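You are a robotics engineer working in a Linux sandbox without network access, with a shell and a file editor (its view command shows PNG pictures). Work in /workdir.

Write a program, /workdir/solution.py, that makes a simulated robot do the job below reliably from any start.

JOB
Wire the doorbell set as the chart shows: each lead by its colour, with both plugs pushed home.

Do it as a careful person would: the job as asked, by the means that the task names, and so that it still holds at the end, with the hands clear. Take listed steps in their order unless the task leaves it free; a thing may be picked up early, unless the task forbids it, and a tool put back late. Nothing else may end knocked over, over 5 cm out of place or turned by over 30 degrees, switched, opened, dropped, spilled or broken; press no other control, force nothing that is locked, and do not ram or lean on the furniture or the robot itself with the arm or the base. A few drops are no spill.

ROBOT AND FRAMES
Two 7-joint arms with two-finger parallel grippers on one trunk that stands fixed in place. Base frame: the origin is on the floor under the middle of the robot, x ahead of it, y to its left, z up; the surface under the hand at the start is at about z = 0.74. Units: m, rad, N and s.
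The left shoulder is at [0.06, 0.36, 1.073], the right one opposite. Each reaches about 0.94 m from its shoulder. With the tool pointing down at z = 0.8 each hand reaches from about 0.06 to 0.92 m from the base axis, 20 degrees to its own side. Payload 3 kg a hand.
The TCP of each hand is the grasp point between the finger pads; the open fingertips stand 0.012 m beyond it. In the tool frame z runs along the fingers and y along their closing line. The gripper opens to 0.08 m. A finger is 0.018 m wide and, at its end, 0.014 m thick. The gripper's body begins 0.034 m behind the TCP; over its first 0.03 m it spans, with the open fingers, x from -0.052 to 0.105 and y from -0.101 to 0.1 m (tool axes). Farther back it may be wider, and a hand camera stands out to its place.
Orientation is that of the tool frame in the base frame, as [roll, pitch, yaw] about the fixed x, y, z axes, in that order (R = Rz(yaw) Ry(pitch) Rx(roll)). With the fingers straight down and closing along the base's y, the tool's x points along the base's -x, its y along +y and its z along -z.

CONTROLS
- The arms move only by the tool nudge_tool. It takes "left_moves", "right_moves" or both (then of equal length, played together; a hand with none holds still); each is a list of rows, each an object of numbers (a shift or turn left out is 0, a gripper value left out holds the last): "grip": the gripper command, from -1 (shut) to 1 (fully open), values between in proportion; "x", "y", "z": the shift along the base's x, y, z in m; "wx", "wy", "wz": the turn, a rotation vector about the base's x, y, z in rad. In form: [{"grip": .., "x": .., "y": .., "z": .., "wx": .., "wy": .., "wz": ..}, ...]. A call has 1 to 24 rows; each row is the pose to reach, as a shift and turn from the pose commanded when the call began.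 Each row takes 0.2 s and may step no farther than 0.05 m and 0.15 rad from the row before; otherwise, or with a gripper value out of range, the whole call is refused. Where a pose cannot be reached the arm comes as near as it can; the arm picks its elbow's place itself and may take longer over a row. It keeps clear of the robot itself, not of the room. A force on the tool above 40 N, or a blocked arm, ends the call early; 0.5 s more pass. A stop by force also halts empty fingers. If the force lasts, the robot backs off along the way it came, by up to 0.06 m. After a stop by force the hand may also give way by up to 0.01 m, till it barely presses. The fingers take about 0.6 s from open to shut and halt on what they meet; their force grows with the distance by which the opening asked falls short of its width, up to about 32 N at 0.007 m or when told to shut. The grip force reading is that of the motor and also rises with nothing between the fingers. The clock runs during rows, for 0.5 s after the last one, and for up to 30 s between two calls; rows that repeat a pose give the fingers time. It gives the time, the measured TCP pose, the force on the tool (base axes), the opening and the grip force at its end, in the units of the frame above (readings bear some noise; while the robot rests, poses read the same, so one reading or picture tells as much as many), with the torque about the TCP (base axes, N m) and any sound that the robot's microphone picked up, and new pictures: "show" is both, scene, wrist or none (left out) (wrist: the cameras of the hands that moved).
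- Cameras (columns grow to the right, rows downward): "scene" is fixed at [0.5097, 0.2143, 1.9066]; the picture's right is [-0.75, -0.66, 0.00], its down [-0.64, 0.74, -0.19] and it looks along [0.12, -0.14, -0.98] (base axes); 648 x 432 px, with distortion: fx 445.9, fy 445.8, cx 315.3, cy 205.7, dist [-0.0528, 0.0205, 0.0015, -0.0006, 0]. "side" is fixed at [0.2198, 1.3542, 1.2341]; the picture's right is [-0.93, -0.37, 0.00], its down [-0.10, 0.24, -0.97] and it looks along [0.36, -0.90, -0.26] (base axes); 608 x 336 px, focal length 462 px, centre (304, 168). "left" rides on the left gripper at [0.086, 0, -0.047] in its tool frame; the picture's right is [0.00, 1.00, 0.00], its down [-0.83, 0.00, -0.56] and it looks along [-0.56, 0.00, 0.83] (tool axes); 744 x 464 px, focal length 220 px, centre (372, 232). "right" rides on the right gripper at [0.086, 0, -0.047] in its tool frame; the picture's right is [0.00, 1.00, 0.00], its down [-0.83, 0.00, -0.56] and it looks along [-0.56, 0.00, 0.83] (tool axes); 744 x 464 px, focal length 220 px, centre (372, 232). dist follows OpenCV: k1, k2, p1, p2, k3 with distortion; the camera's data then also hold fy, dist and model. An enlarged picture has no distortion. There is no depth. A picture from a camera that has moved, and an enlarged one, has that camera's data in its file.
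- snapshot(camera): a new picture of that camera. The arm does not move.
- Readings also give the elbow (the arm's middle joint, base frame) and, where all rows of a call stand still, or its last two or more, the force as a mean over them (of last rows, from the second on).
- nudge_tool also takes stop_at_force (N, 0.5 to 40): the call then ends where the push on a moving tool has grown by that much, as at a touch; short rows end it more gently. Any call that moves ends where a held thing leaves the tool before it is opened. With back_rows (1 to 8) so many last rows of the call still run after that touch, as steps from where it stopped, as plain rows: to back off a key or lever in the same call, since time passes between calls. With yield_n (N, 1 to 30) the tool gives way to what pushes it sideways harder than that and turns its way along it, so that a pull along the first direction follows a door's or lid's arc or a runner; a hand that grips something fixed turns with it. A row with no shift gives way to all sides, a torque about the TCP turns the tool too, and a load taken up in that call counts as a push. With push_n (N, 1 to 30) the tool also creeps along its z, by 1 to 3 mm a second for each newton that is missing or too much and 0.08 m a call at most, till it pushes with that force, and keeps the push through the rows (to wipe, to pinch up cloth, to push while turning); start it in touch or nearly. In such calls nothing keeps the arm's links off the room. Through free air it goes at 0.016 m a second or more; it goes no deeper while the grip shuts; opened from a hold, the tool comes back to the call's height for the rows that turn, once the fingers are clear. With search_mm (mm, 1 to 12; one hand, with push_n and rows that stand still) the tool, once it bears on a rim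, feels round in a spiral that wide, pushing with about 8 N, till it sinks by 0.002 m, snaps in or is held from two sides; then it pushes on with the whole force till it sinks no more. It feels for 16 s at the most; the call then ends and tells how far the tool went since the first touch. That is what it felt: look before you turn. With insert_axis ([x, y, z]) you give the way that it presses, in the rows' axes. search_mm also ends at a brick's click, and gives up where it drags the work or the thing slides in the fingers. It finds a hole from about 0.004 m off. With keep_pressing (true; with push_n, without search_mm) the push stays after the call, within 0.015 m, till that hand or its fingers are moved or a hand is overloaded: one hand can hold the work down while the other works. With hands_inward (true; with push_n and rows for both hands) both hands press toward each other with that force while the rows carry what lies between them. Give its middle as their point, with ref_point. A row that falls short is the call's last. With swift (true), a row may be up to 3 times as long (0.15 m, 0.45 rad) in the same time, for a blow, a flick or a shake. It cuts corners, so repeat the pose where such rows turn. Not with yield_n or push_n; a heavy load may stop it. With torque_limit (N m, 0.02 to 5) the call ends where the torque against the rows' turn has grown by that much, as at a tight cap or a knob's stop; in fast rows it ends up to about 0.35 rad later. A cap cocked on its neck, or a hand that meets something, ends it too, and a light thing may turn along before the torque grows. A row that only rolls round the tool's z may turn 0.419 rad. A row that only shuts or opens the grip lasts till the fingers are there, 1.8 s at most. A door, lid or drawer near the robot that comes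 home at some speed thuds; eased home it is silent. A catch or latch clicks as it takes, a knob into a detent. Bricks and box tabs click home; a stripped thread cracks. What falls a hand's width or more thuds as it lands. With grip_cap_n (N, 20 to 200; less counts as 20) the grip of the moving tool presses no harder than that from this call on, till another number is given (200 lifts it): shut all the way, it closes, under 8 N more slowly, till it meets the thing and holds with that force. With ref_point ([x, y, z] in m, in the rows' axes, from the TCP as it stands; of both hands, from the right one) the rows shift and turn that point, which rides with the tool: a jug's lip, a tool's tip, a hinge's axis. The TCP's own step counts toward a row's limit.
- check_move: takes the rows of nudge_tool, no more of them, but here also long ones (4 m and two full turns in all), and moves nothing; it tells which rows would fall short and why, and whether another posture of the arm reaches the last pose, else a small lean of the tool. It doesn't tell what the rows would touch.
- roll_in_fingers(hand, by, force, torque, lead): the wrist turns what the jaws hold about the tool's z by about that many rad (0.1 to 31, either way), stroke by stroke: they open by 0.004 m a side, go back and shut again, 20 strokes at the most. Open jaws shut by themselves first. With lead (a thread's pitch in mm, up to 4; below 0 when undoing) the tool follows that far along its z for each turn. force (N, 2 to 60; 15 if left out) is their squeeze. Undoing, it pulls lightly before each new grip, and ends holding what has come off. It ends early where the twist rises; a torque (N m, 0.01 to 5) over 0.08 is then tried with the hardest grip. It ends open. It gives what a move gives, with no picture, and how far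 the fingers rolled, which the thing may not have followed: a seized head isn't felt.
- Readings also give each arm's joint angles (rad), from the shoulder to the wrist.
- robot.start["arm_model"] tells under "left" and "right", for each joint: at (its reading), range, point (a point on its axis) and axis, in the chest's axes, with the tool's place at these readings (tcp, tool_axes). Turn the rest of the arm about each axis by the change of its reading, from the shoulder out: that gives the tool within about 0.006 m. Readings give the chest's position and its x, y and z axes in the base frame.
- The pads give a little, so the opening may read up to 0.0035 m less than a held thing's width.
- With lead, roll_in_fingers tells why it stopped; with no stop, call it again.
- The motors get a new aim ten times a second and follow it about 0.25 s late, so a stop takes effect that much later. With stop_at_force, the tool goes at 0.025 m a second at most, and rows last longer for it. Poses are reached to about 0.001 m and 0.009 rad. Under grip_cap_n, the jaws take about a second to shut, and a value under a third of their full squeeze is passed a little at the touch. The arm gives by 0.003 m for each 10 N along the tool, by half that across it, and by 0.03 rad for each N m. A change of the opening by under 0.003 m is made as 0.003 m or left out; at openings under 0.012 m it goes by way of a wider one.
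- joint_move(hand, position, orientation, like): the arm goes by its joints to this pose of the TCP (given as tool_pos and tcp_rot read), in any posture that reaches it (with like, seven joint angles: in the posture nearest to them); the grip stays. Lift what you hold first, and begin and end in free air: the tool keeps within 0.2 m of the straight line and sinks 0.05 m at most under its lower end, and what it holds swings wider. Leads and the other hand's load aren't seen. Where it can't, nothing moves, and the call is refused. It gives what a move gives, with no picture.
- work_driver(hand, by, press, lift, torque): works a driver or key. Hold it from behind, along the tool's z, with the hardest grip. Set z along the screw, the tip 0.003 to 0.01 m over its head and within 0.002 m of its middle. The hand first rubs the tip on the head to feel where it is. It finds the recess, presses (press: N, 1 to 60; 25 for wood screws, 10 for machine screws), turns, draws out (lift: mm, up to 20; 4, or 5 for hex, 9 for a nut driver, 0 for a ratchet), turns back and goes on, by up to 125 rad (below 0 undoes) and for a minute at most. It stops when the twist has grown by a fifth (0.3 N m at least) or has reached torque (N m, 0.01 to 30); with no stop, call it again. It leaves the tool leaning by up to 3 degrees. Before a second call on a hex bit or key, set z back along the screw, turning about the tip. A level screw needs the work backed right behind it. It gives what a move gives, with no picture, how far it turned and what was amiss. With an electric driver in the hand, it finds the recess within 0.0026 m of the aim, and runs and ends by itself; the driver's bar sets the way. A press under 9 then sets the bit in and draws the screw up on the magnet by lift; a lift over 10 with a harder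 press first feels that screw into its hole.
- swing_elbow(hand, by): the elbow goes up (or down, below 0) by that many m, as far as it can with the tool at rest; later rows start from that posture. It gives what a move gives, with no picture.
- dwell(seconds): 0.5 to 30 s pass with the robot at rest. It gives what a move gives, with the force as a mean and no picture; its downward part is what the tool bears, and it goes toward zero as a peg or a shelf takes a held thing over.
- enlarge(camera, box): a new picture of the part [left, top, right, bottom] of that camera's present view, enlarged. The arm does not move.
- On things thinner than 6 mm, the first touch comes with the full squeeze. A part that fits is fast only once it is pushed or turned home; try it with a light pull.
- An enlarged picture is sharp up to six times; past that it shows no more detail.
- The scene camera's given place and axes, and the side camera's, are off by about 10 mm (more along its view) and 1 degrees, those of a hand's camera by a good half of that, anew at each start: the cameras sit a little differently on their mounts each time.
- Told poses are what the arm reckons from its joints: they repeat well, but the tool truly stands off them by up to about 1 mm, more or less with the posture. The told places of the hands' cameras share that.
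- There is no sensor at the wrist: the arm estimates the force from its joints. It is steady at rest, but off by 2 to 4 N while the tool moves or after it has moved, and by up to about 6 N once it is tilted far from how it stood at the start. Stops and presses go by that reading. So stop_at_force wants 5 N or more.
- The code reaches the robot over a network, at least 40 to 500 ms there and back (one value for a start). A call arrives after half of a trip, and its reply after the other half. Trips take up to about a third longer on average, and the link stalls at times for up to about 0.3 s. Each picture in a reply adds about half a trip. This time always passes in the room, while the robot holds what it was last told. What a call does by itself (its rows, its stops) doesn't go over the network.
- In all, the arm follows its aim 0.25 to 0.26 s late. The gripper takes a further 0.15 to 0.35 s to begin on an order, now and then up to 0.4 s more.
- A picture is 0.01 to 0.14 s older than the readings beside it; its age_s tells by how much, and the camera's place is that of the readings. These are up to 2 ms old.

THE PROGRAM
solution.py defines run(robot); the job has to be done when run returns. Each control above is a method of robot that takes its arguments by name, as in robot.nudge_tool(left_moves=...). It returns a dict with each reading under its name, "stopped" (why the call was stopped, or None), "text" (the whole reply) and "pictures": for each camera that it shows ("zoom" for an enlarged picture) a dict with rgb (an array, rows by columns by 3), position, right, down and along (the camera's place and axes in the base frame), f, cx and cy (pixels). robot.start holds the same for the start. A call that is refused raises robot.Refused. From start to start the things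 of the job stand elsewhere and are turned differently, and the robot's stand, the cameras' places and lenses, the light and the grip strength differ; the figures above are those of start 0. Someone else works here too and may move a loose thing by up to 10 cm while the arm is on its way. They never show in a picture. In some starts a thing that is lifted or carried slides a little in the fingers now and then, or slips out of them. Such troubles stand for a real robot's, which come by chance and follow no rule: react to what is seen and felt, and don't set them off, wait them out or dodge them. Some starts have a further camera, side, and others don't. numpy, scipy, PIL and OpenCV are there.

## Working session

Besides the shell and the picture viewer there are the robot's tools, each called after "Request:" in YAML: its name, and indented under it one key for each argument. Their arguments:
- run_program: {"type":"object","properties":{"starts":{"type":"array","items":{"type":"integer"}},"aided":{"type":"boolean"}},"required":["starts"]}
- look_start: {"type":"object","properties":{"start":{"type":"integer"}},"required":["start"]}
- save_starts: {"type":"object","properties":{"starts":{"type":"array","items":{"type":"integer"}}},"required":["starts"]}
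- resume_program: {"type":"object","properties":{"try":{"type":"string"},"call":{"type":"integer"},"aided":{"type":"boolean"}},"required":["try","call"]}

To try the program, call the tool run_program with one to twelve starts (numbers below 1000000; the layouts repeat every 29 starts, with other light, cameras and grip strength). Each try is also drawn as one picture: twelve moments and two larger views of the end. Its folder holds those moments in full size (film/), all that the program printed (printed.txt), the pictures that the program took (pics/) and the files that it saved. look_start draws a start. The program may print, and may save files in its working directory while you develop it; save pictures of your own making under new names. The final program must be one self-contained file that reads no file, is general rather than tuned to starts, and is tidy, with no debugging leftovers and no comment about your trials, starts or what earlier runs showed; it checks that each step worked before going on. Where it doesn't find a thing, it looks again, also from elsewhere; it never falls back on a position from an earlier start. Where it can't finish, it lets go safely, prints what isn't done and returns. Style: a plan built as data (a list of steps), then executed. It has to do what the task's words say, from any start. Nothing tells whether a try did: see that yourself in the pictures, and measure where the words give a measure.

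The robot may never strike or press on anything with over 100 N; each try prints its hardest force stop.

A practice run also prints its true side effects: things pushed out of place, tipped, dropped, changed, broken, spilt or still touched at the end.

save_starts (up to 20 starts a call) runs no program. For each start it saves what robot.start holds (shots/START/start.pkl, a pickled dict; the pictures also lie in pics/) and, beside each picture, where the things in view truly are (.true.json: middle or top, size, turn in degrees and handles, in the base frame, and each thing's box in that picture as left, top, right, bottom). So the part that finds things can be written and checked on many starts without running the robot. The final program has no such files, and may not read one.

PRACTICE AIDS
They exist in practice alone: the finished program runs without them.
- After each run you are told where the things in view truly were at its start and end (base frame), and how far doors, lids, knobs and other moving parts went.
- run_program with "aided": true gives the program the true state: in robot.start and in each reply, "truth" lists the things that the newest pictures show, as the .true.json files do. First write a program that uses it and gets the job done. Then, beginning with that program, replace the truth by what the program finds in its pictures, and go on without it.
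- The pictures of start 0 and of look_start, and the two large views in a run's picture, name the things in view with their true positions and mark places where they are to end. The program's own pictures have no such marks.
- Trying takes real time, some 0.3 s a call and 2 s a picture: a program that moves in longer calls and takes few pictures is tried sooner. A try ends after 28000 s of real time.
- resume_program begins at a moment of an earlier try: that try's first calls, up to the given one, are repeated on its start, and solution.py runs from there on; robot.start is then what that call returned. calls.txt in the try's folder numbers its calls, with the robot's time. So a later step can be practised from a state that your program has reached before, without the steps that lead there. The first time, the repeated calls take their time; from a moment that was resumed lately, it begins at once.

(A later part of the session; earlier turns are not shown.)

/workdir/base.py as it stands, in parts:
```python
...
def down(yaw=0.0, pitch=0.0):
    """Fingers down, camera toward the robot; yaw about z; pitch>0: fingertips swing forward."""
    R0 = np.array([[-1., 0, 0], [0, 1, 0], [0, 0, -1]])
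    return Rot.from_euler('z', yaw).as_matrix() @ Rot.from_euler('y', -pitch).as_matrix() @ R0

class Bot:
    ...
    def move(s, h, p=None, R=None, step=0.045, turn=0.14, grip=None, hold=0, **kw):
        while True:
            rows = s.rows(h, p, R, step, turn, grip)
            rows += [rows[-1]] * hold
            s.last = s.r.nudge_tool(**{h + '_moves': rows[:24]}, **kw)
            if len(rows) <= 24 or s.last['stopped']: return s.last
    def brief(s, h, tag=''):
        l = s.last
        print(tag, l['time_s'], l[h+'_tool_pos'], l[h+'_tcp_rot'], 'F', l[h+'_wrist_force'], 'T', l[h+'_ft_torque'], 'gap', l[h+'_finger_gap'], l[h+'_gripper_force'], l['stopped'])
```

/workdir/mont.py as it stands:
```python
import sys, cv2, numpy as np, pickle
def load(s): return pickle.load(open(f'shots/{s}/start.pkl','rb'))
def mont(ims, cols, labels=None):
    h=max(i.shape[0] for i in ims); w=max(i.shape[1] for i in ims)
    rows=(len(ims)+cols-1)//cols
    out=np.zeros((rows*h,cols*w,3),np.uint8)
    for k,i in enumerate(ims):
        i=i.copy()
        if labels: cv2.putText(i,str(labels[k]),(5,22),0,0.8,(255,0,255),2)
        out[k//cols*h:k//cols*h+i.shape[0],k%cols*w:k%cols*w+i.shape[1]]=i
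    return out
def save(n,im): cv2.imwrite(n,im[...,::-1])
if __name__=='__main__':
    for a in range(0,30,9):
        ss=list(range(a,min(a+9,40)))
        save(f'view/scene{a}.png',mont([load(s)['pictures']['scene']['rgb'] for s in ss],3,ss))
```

```bash
cd /workdir; ls -R runs/003_start1; cat runs/003_start1/calls.txt
```

```text
runs/003_start1:
calls.txt
film
film.png
pics
printed.txt
solution.py

runs/003_start1/film:
00_0s.png
01_0s.png
02_3s.png
03_3s.png
04_3s.png
05_5s.png
06_5s.png
07_11s.png
08_11s.png
09_11s.png
10_14s.png
11_14s.png

runs/003_start1/pics:
000_left.json
000_left.png
000_right.json
000_right.png
000_scene.json
000_scene.png
000_side.json
000_side.png
002_left.json
002_left.png
002_scene.json
002_scene.png
003_left.json
003_left.png
003_scene.json
003_scene.png
004_zoom.json
004_zoom.png
005_zoom.json
005_zoom.png
006_zoom.json
006_zoom.png
007_left.json
007_left.png
008_zoom.json
008_zoom.png
011_right.json
011_right.png
012_zoom.json
012_zoom.png
013_zoom.json
013_zoom.png
014_zoom.json
014_zoom.png
1 1.5 s nudge_tool
2 3.5 s nudge_tool
3 5.0 s nudge_tool
4 5.5 s enlarge
5 5.8 s enlarge
6 6.1 s enlarge
7 8.2 s nudge_tool
8 8.5 s enlarge
9 10.5 s nudge_tool
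10 13.0 s nudge_tool
11 13.4 s enlarge
12 13.7 s enlarge
13 14.0 s enlarge
```

```bash
cd /workdir; cat > m.py <<'EOF'
import sys, cv2, numpy as np
from mont import mont
fs=sys.argv[3:]
ims=[cv2.imread(f) for f in fs]
cv2.imwrite(sys.argv[1], mont(ims,int(sys.argv[2]),[f.split('/')[-1][:-4] for f in fs]))
EOF
P=runs/003_start1/pics; python3 m.py view/a.png 2 $P/002_left.png $P/003_left.png $P/004_zoom.png $P/005_zoom.png $P/006_zoom.png $P/007_left.png;  python3 m.py view/b.png 2 $P/008_zoom.png $P/011_right.png $P/012_zoom.png $P/013_zoom.png $P/014_zoom.png $P/003_scene.png
```

```text
(no output)
```

View /workdir/view/a.png

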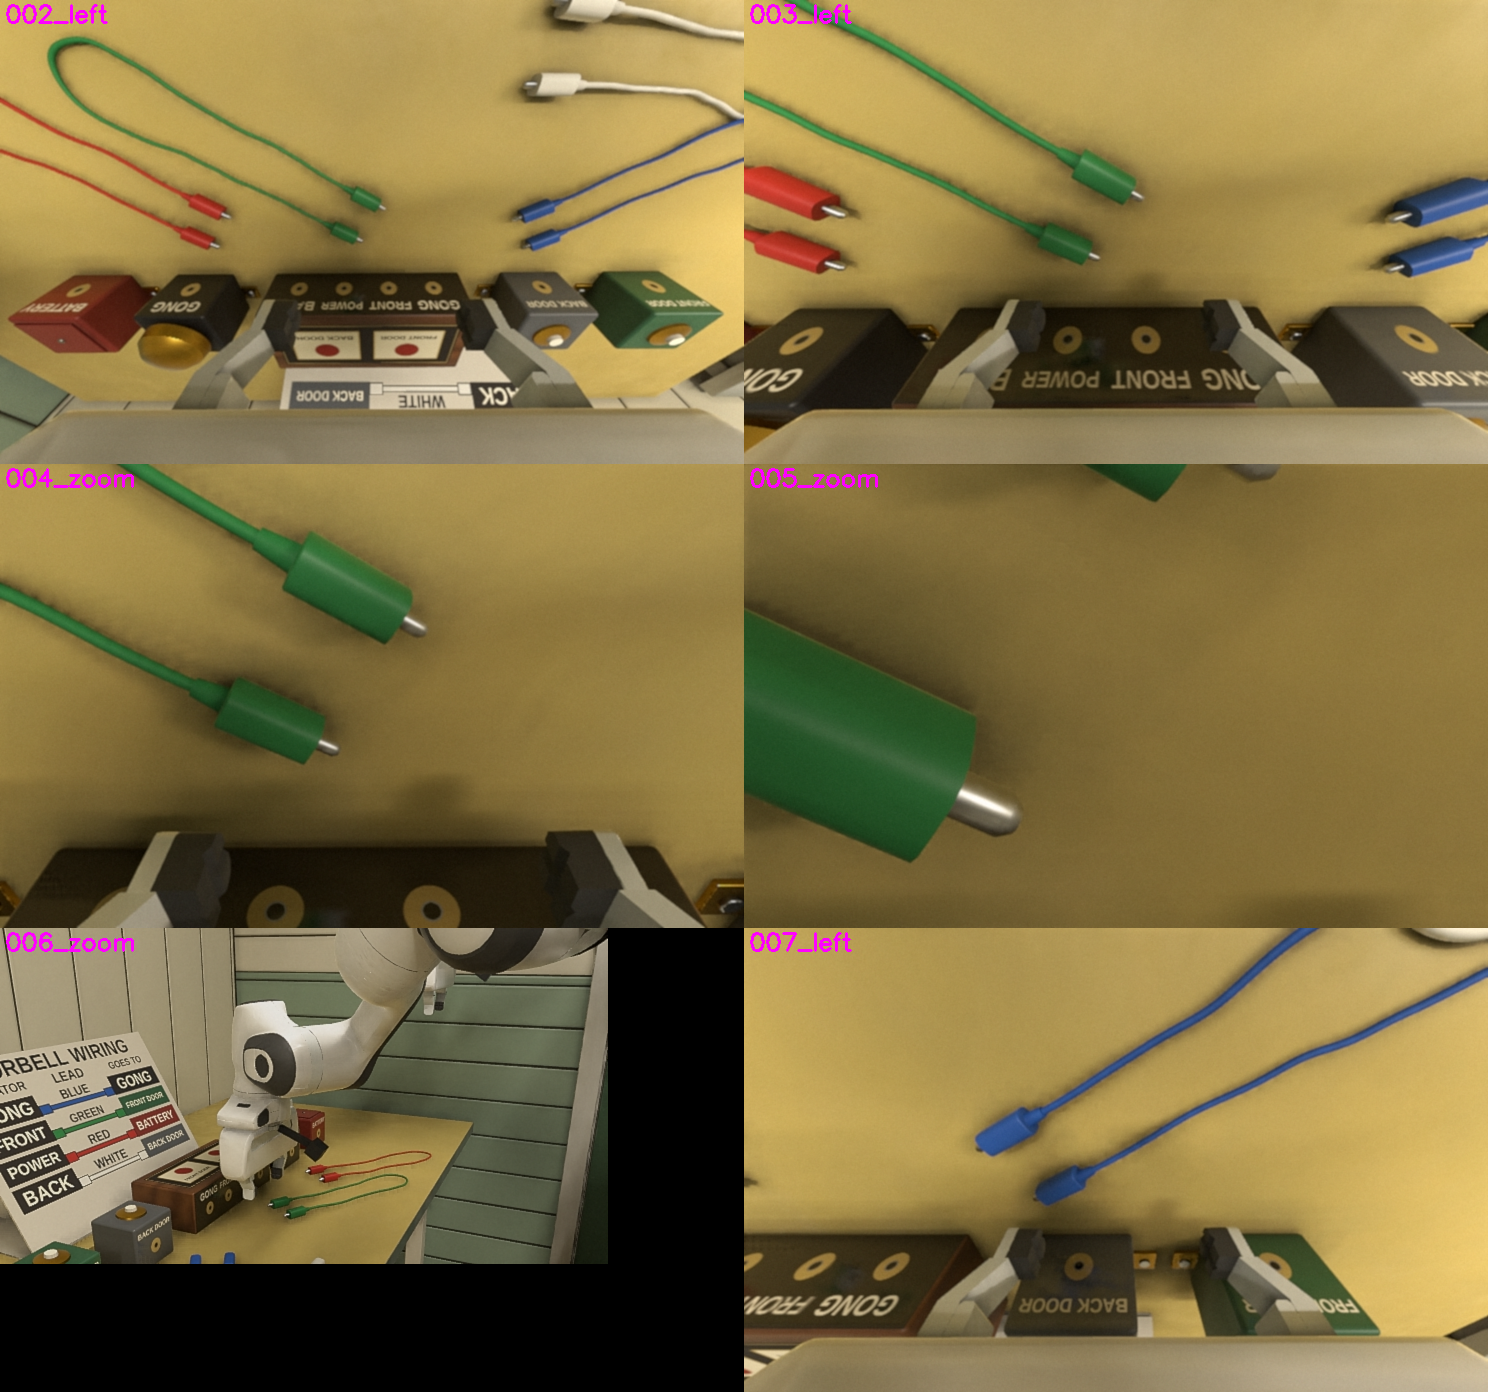

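View /workdir/view/b.png

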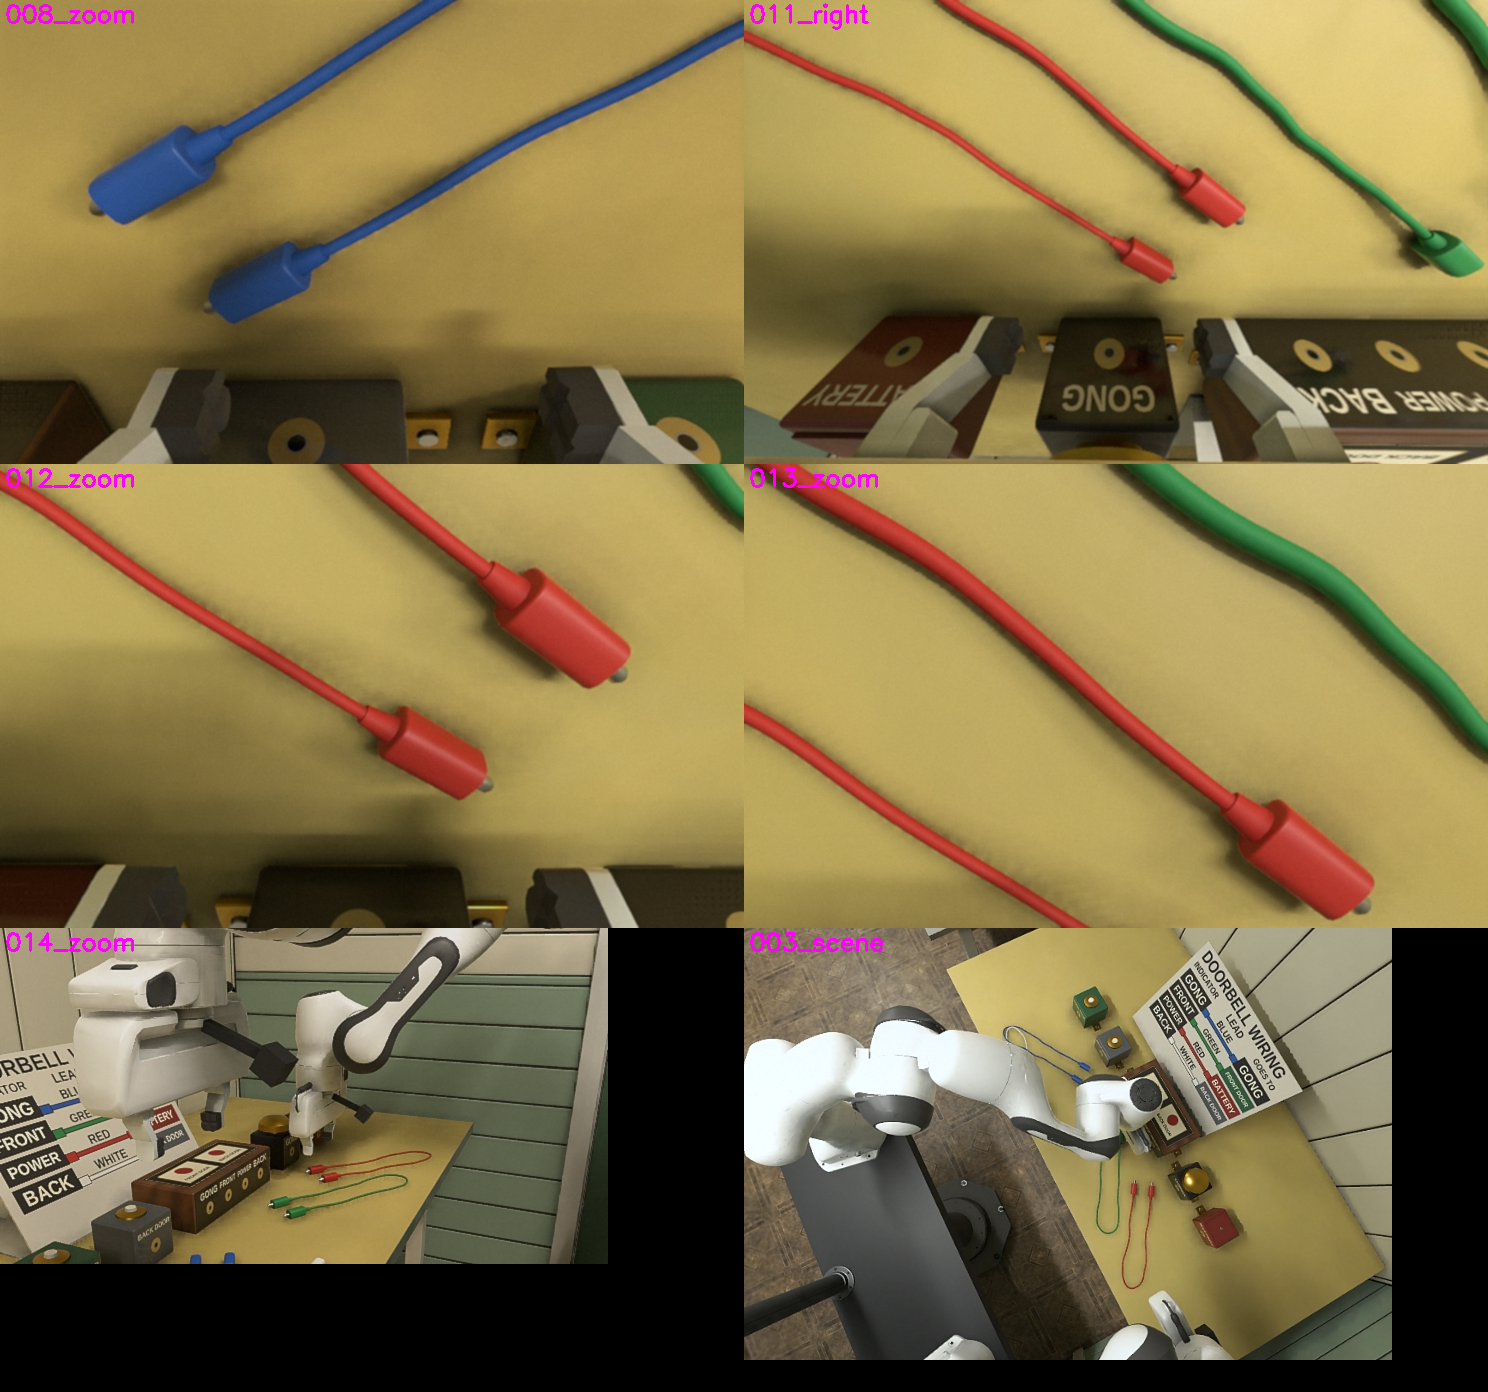

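```bash
cd /workdir; cat > g.py <<'EOF'
import json, numpy as np, cv2
def pic(path):
    d=json.load(open(path+'.json')); d={k:(np.array(v) if isinstance(v,list) else v) for k,v in d.items()}
    d['rgb']=cv2.imread(path+'.png')[...,::-1].copy(); return d
def ray(c,u,v):
    r=c['along']+(u-c['cx'])/c['f']*c['right']+(v-c['cy'])/c['f']*c['down']; return r/np.linalg.norm(r)
def tri(obs):
    A=np.zeros((3,3));b=np.zeros(3)
    for c,u,v in obs:
        r=ray(c,u,v);M=np.eye(3)-np.outer(r,r);A+=M;b+=M@c['position']
    return np.linalg.solve(A,b)
def onp(c,u,v,ax,val):
    r=ray(c,u,v);return c['position']+r*(val-c['position'][ax])/r[ax]
EOF
python3 -c "
from g import *
np.set_printoptions(precision=4,suppress=True)
P='runs/003_start1/pics/'
a,b,c,z,l,r=[pic(P+n) for n in ['002_left','003_left','007_left','004_zoom','008_zoom','011_right']]
print('sock2',tri([(a,388.5,288),(z,432,911-464)]), tri([(a,388.5,288),(z,432,911-464),(c,813-744,1266-928)]))
print('sock3',tri([(a,344,288),(z,275,911-464)]))
print('back door',tri([(a,542,287),(l,297,444)]))
print('base',onp(z,350,848-464,2,0.74), onp(a,380,273,2,.74))
X=0.813
print('ind top',onp(a,380,314,0,X),'corners',onp(a,281,273,0,X),onp(a,459,273,0,X))
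print('ring',onp(z,403,911-464,0,X),onp(z,461,911-464,0,X),onp(z,423,911-464,0,X),onp(z,441,911-464,0,X))
print('gong top',onp(r,1105-744,424,0,X),onp(r,1036-744,424,0,X),onp(r,1175-744,424,0,X))
print('door top',onp(c,1070-744,1325-928,0,X))
print('batt top',onp(a,50,311,0,X))
for p in [(299,549-464),(400,617-464),(426,631-464),(255,538-464),(310,532-464),(284,585-464)]: print(onp(z,*p,2,.7475))
"

```

```text
sock2 [0.7917 0.0511 0.7546] [0.7871 0.0505 0.7582]
sock3 [ 0.7902 -0.006   0.7557]
back door [0.7863 0.2427 0.7582]
base [0.7746 0.0208 0.74  ] [0.7797 0.0403 0.74  ]
ind top [0.813  0.0398 0.7776] corners [ 0.813  -0.1077  0.7061] [0.813  0.1617 0.7064]
ring [0.813  0.0421 0.7424] [0.813  0.0664 0.7424] [0.813  0.0504 0.7424] [0.813  0.058  0.7424]
gong top [ 0.813  -0.2061  0.8012] [ 0.813  -0.25    0.8013] [ 0.813  -0.1616  0.8011]
door top [0.813  0.2374 0.7848]
batt top [ 0.813  -0.3756  0.7726]
[0.662  0.0133 0.7475]
[0.6779 0.0357 0.7475]
[0.6815 0.0421 0.7475]
[0.6597 0.0041 0.7475]
[0.6585 0.0159 0.7475]
[0.6701 0.0091 0.7475]
```

```bash
cd /workdir; cat >> g.py <<'EOF'
def project(c,P):
    d=P-c['position']; z=d@c['along']; x=d@c['right']/z; y=d@c['down']/z
    if 'dist' in c:
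        k1,k2,p1,p2,k3=c['dist']; r2=x*x+y*y; g=1+k1*r2+k2*r2*r2+k3*r2**3
        x,y=x*g+2*p1*x*y+p2*(r2+2*x*x), y*g+p1*(r2+2*y*y)+2*p2*x*y
    return np.stack([c['f']*x+c['cx'],c.get('fy',c['f'])*y+c['cy']],-1), z
def ortho(c,z=0.745,x0=1.0,x1=0.35,y0=0.6,y1=-0.6,res=0.002):
    X,Y=np.meshgrid(np.arange(x0,x1,-res),np.arange(y0,y1,-res),indexing='ij')
    uv,d=project(c,np.stack([X,Y,np.full_like(X,z)],-1))
    uv[d<0]=-10
    return cv2.remap(c['rgb'],uv[...,0].astype('f4')-0.5,uv[...,1].astype('f4')-0.5,cv2.INTER_LINEAR)
EOF
python3 -c "
from g import *
from mont import *
for a in (0,15):
    ims=[]
    for s in range(a,a+15):
        d=load(s)['pictures']
        l=ortho(d['left']);r=ortho(d['right']); l[:,300:]=r[:,300:]
        for x in (0.5,0.7,0.8): cv2.line(l,(0,int((1-x)/.002)),(20,int((1-x)/.002)),(255,0,0))
        ims.append(l)
    save(f'view/o{a}.png',mont(ims,3,range(a,a+15)))
"

```

```text
(no output)
```

View /workdir/view/o0.png

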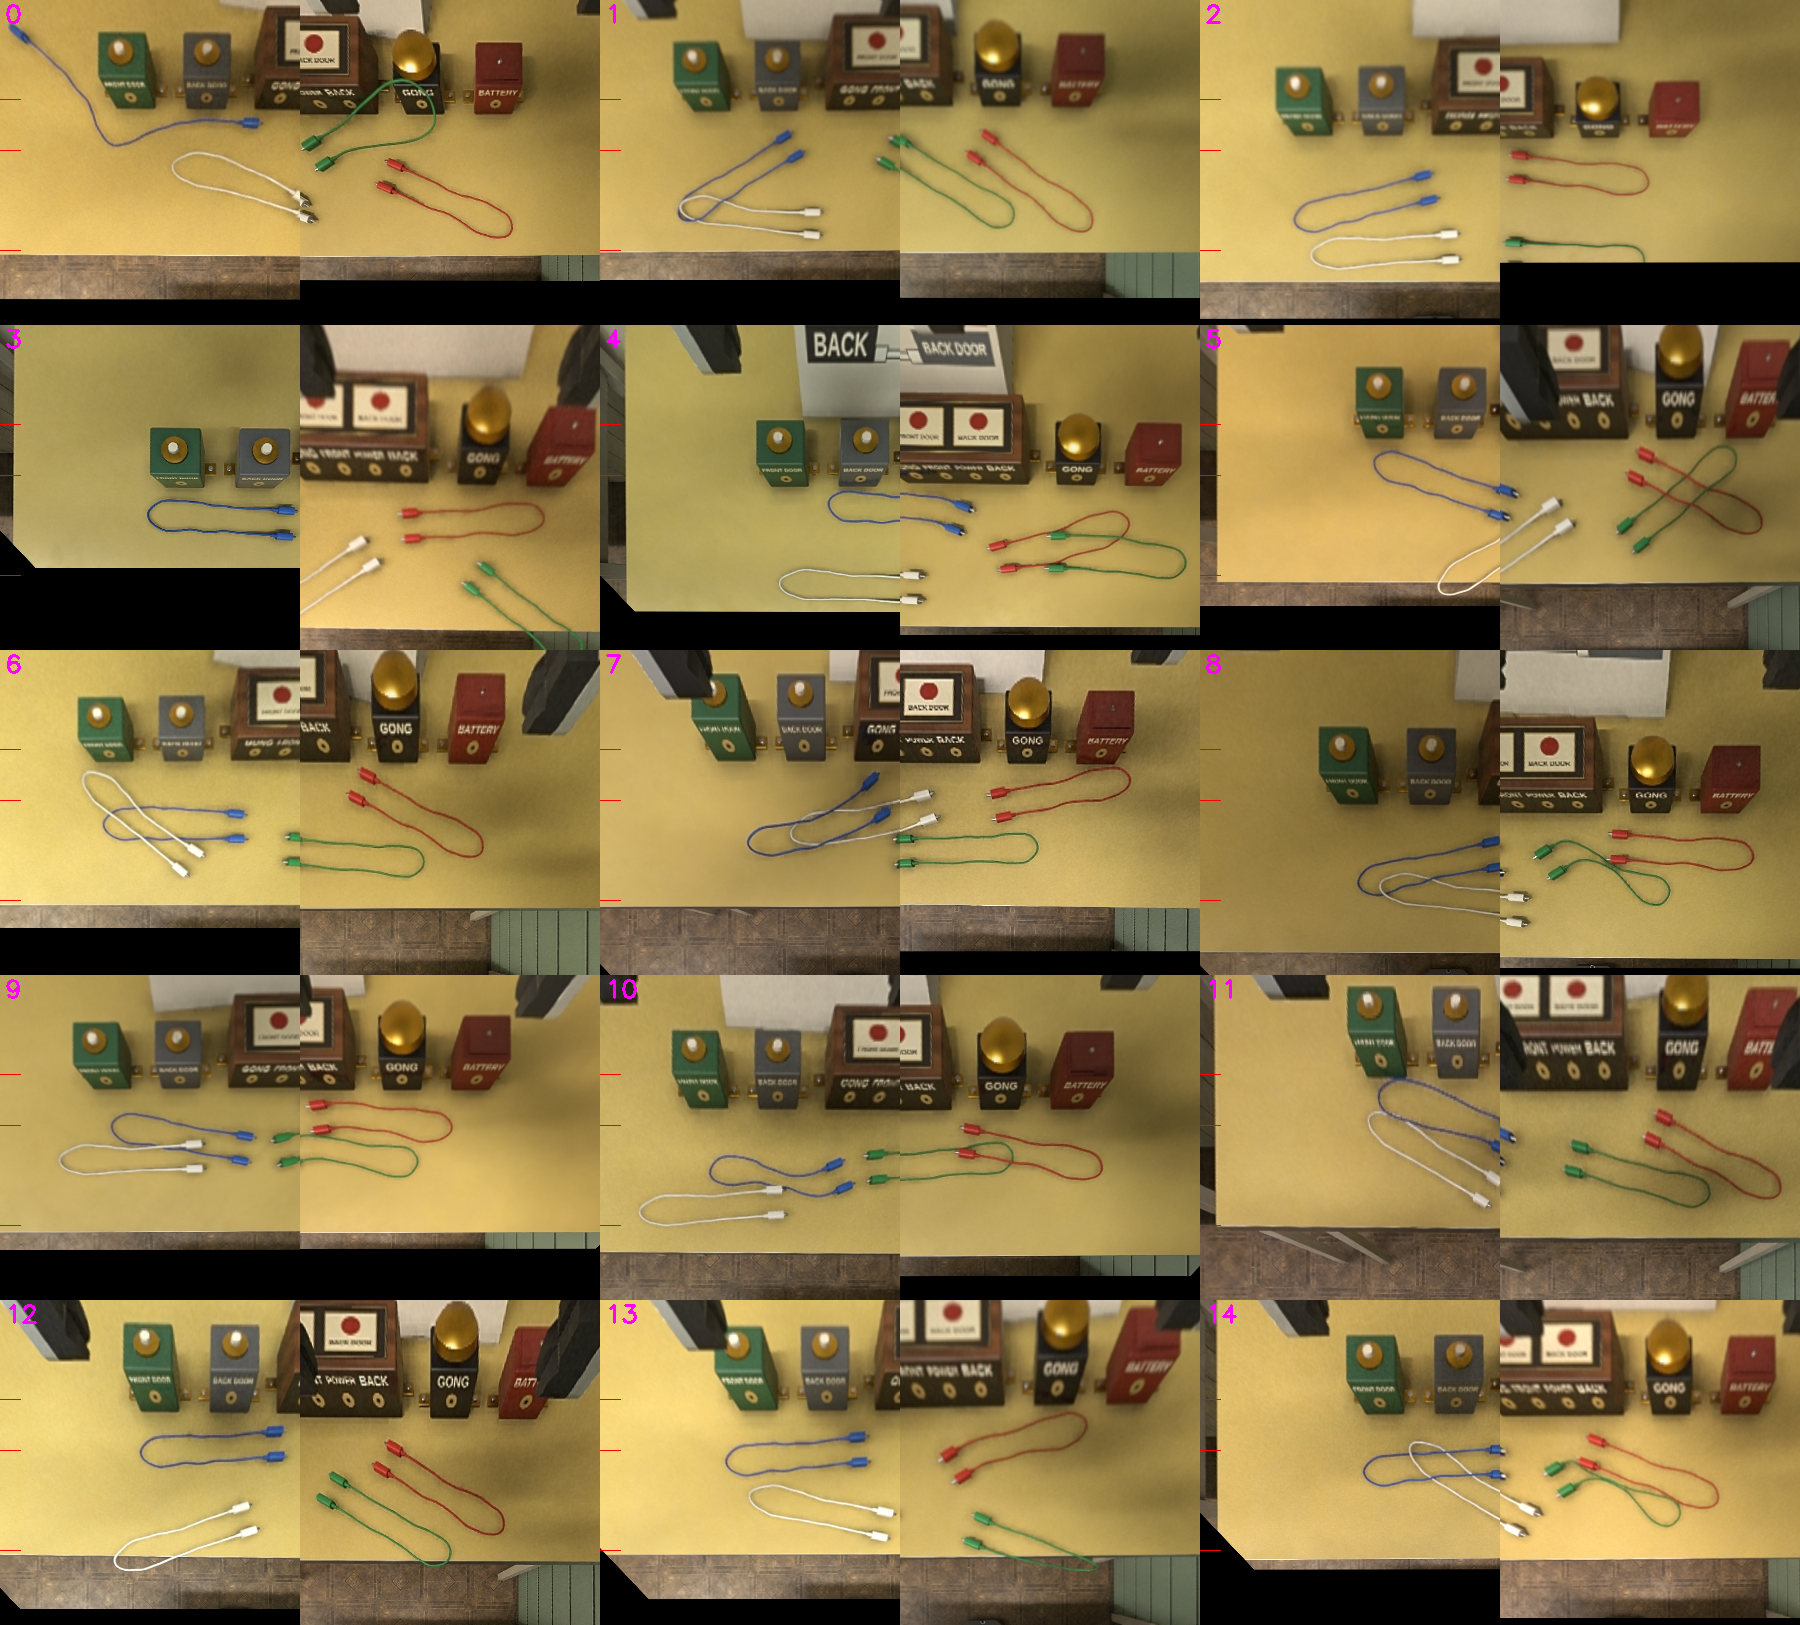

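View /workdir/view/o15.png

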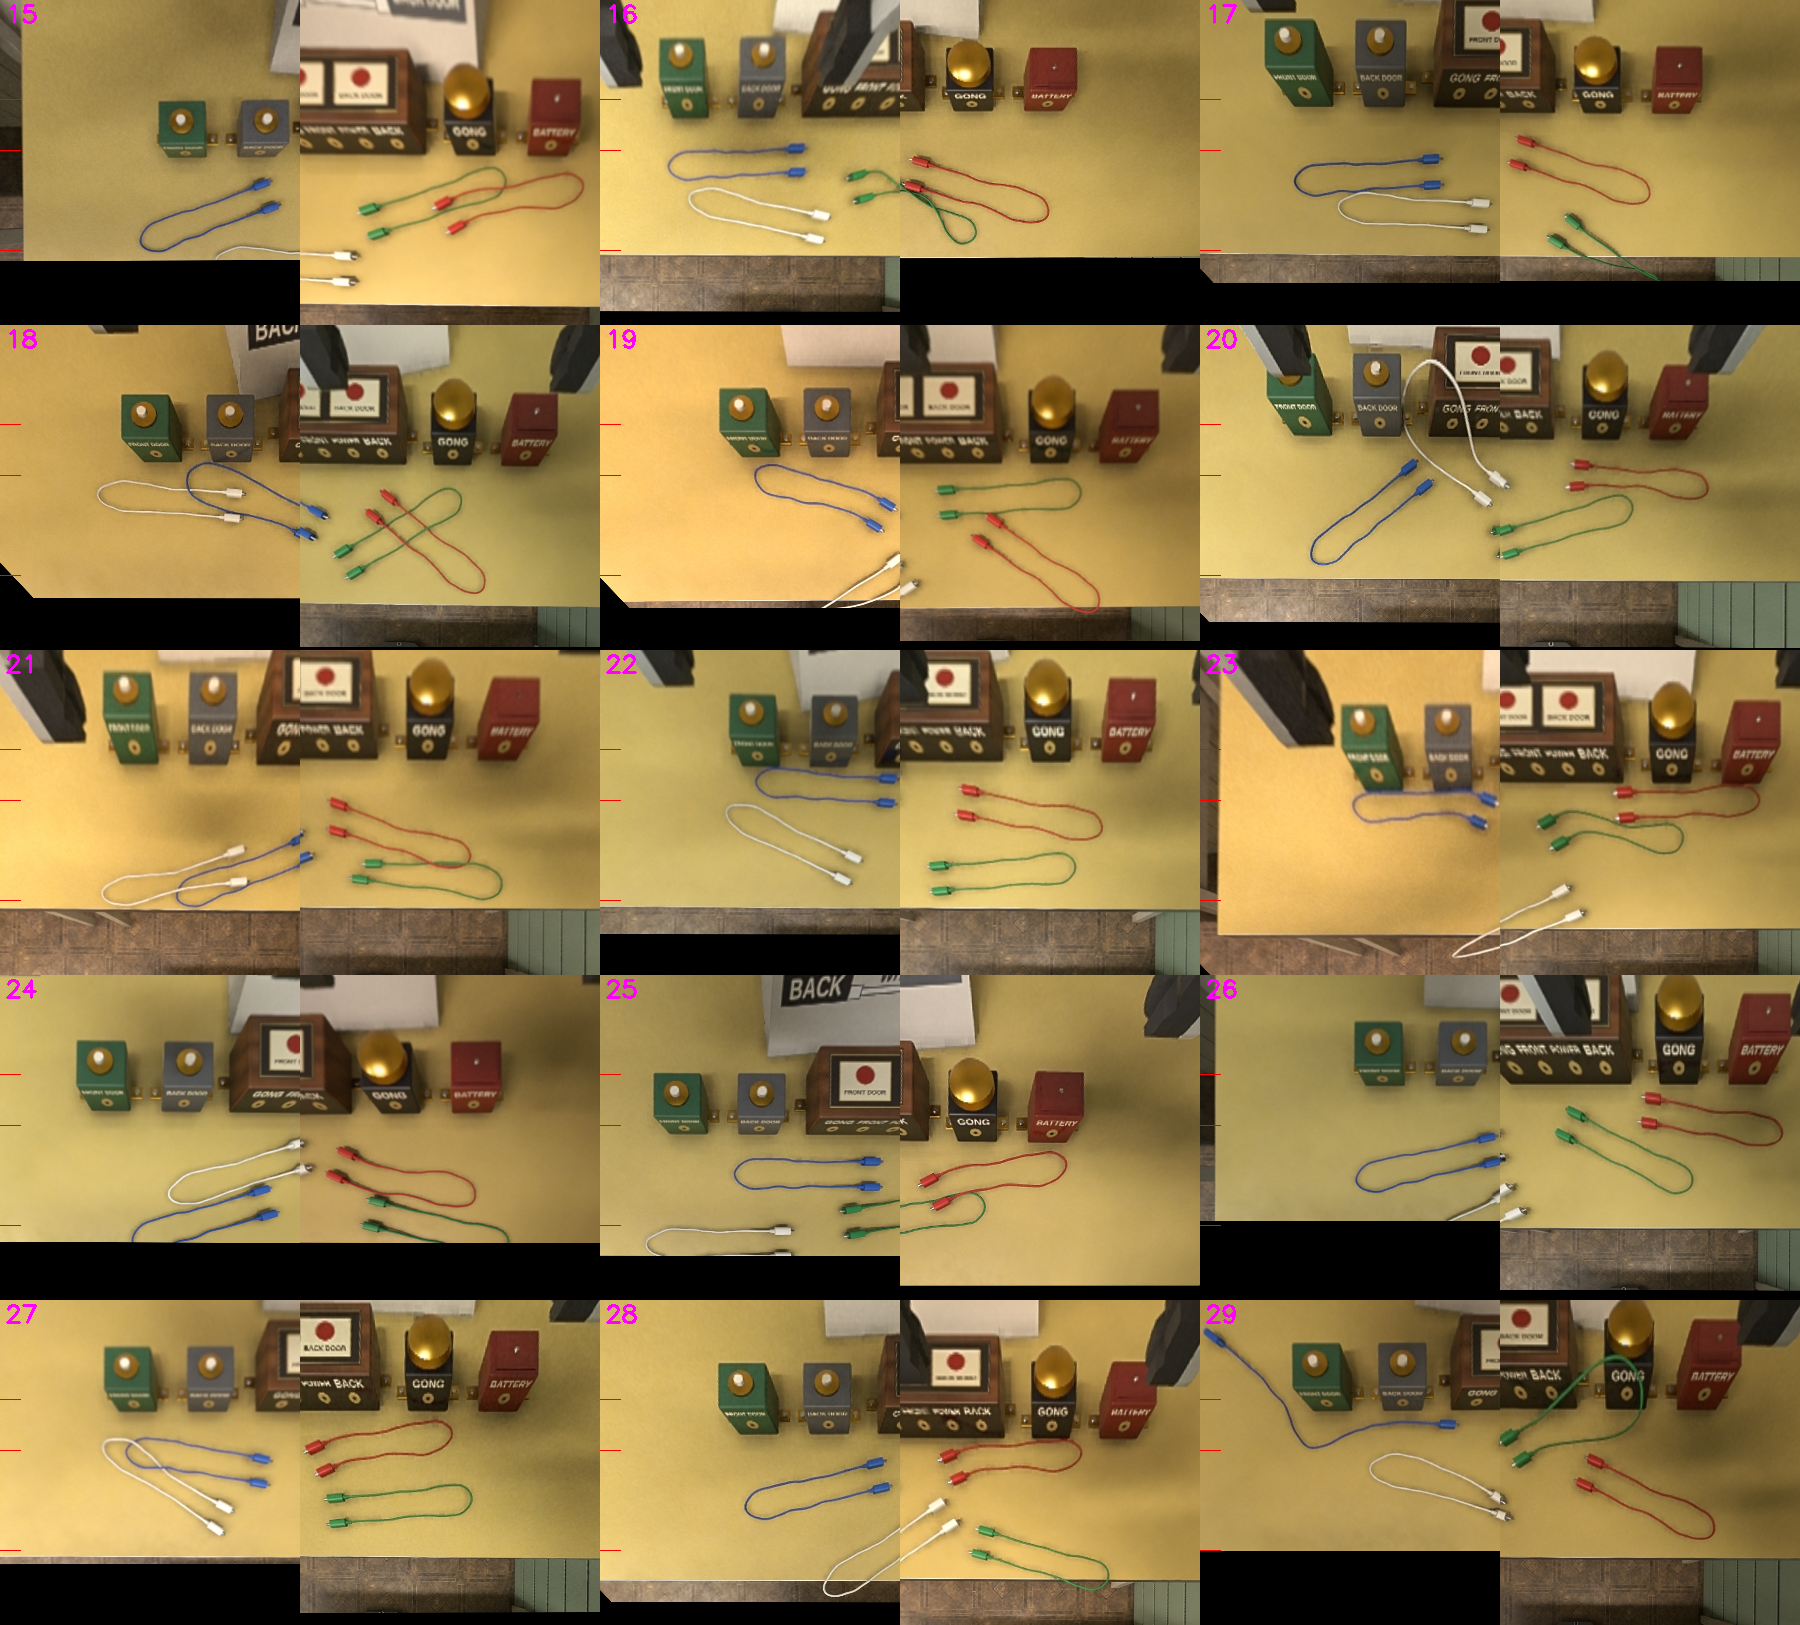

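```bash
cd /workdir; cat base.py > solution.py; cat >> solution.py <<'EOF'

def run(robot):
    b = Bot(robot)
    log=[]
    def shot(h):
        log.append((h,{k:v for k,v in b.last.items() if k!='truth'}))
    X=0.78; Y=0.025
    for h,sg in (('left',1),('right',-1)):
        o='right' if h=='left' else 'left'
        b.move(o, [0.5,-0.4*sg,1.05], down())
        for (x,y,z,yaw,pitch) in [(-0.2,0.15,0.9,0,0),(-0.12,0.05,0.85,0,0.1),(-0.12,0.25,0.86,-0.7,0.1),(-0.1,0.3,0.86,0,0.1),(-0.12,0.1,0.86,0.7,0.1),(-0.12,0.12,0.86,0,0.5),(-0.16,0.12,0.88,0,-0.3),(-0.07,0.05,0.8,0,0.25)]:
            b.move(h,[X+x,Y+y*sg,z],down(yaw*sg,pitch),show='wrist',hold=1)
            b.brief(h); shot(h)
        for g in (1,0,-0.6,-1):
            b.move(h,[X-0.15,Y+0.1*sg,0.87],down(0,0),grip=g,hold=4,show='wrist')
            b.brief(h); shot(h)
        b.move(h,grip=1,hold=3)
        r=robot.check_move(**{h+'_moves':[dict(x=0,y=0,z=-0.1,wz=1.5*sg),dict(x=0,y=0,z=-0.1,wz=2.5*sg),dict(x=0.3,y=0,z=-0.1,wz=0)]})
        print(r)
    pickle.dump(log,open('calib.pkl','wb'))
EOF
```

```text
(no output)
```

Request:
run_program:
  starts: [1]

```text
start 1: the program ran to its end; ended at 59 s after 30 calls; force stops 0; side effects: none; picture: runs/004_start1/film.png
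truly, at the start (base frame, m): green lead middle [0.61, -0.122, 0.743]; green plug middle [0.666, 0.021, 0.747], turned 142.0 degrees; green plug middle [0.709, -0.005, 0.747], turned -21.0 degrees; white lead middle [0.562, 0.325, 0.743]; white plug middle [0.521, 0.176, 0.747], turned 168.0 degrees; white plug middle [0.567, 0.174, 0.747], turned 173.0 degrees; blue lead middle [0.624, 0.349, 0.744]; blue plug middle [0.682, 0.207, 0.747], turned 34.0 degrees; blue plug middle [0.721, 0.231, 0.747], turned 36.0 degrees; red lead middle [0.607, -0.287, 0.743]; red plug middle [0.674, -0.149, 0.747], turned 138.0 degrees; red plug middle [0.715, -0.178, 0.747], turned 131.0 degrees
truly, at the end (base frame, m): green lead middle [0.61, -0.122, 0.743]; green plug middle [0.666, 0.021, 0.747], turned 142.0 degrees; green plug middle [0.709, -0.005, 0.747], turned -21.0 degrees; white lead middle [0.562, 0.325, 0.743]; white plug middle [0.521, 0.176, 0.747], turned 168.0 degrees; white plug middle [0.567, 0.174, 0.747], turned 173.0 degrees; blue lead middle [0.624, 0.349, 0.744]; blue plug middle [0.682, 0.207, 0.747], turned 34.0 degrees; blue plug middle [0.721, 0.231, 0.747], turned 36.0 degrees; red lead middle [0.607, -0.287, 0.743]; red plug middle [0.674, -0.149, 0.747], turned 138.0 degrees; red plug middle [0.715, -0.178, 0.747], turned 131.0 degrees; wiring chart middle [1.021, 0.096, 0.873], turned -91.0 degrees
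-0.14] gap 0.08 0.0 None
 22.7 [0.6303, 0.125, 0.8701] [3.138, -0.002, -3.141] F [-0.8, -0.1, -2.5] T [0.06, -0.02, -0.09] gap 0.0399 0.0 None
 24.5 [0.6303, 0.125, 0.8702] [3.138, -0.002, -3.141] F [-0.8, -0.1, -2.6] T [0.05, -0.01, -0.09] gap 0.016 0.0 None
 26.3 [0.6296, 0.1249, 0.87] [-3.133, 0.001, -3.141] F [-1.2, 0.0, -0.5] T [0.05, -0.03, 0.0] gap 0.0 19.2 None
{'stopped': None, 'text': 'left hand would fall short: row 2, 3 (row 2: joint 7 at its end (1 is at the shoulder); short by 0.0 m and 0.087 rad; no clear posture reaches the last pose from here)', 'left hand would fall short': 'row 2, 3 (row 2: joint 7 at its end (1 is at the shoulder); short by 0.0 m and 0.087 rad; no clear posture reaches the last pose from here)', 'pictures': {}}
 33.9 [0.5797, -0.1256, 0.8996] [-3.142, 0.002, 3.14] F [0.4, -1.1, 0.5] T [0.12, 0.02, -0.08] gap 0.08 0.1 None
 35.8 [0.6603, -0.0247, 0.8498] [-3.14, 0.094, -3.14] F [2.0, -0.7, 0.3] T [-0.09, 0.07, -0.1] gap 0.08 0.1 None
 38.0 [0.6602, -0.2254, 0.8606] [-3.14, 0.101, -2.444] F [0.5, -0.1, 0.3] T [-0.06, 0.05, 0.05] gap 0.08 0.0 None
 40.0 [0.6807, -0.2745, 0.8593] [3.141, 0.098, -3.138] F [1.9, 0.2, 0.2] T [-0.02, 0.16, -0.07] gap 0.08 0.0 None
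 42.2 [0.6588, -0.0748, 0.8603] [3.14, 0.103, 2.44] F [0.5, -0.6, -0.2] T [-0.02, 0.05, -0.12] gap 0.08 0.0 None
 44.5 [0.6603, -0.0951, 0.86] [3.14, 0.497, -3.14] F [0.7, -1.6, 0.5] T [0.04, 0.04, -0.17] gap 0.08 0.1 None
 46.7 [0.6204, -0.0954, 0.8803] [-3.138, -0.297, 3.14] F [1.6, 0.6, 0.8] T [-0.02, 0.06, 0.02] gap 0.08 0.0 None
 48.6 [0.71, -0.0249, 0.7994] [-3.138, 0.249, -3.138] F [0.5, -1.0, 0.4] T [0.04, 0.05, -0.1] gap 0.08 0.1 None
 50.8 [0.6298, -0.0751, 0.8701] [-3.142, 0.0, 3.14] F [0.8, -0.4, -0.8] T [0.0, 0.06, 0.09] gap 0.08 0.1 None
 52.7 [0.6299, -0.0751, 0.8702] [-3.142, 0.002, 3.14] F [0.8, -0.4, -0.8] T [0.0, 0.05, 0.08] gap 0.0399 0.1 None
 54.5 [0.6299, -0.0751, 0.8702] [-3.142, 0.002, 3.14] F [0.8, -0.4, -0.7] T [-0.01, 0.05, 0.1] gap 0.016 0.0 None
 56.4 [0.6299, -0.0751, 0.8702] [-3.142, 0.002, 3.14] F [0.8, -0.4, -0.8] T [-0.02, 0.07, 0.09] gap 0.0 19.7 None
{'stopped': None, 'text': 'right hand would fall short: row 2, 3 (row 2: joint 7 at its end (1 is at the shoulder); short by 0.0 m and 0.192 rad; no clear posture reaches the last pose from here)', 'right hand would fall short': 'row 2, 3 (row 2: joint 7 at its end (1 is at the shoulder); short by 0.0 m and 0.192 rad; no clear posture reaches the last pose from here)', 'pictures': {}}
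```

```bash
cd /workdir; ls runs/004_start1; python3 -c "
import pickle
from mont import *
L=pickle.load(open('runs/004_start1/calib.pkl','rb'))
ims=[r['pictures'][h]['rgb'] for h,r in L]
save('view/a.png',cv2.resize(mont(ims[:12],3,range(12)),None,fx=.8,fy=.8,interpolation=cv2.INTER_AREA)); save('view/b.png',cv2.resize(mont(ims[12:],3,range(12,24)),None,fx=.8,fy=.8,interpolation=cv2.INTER_AREA))
"
```

```text
calib.pkl
calls.txt
film
film.png
pics
printed.txt
solution.py
```

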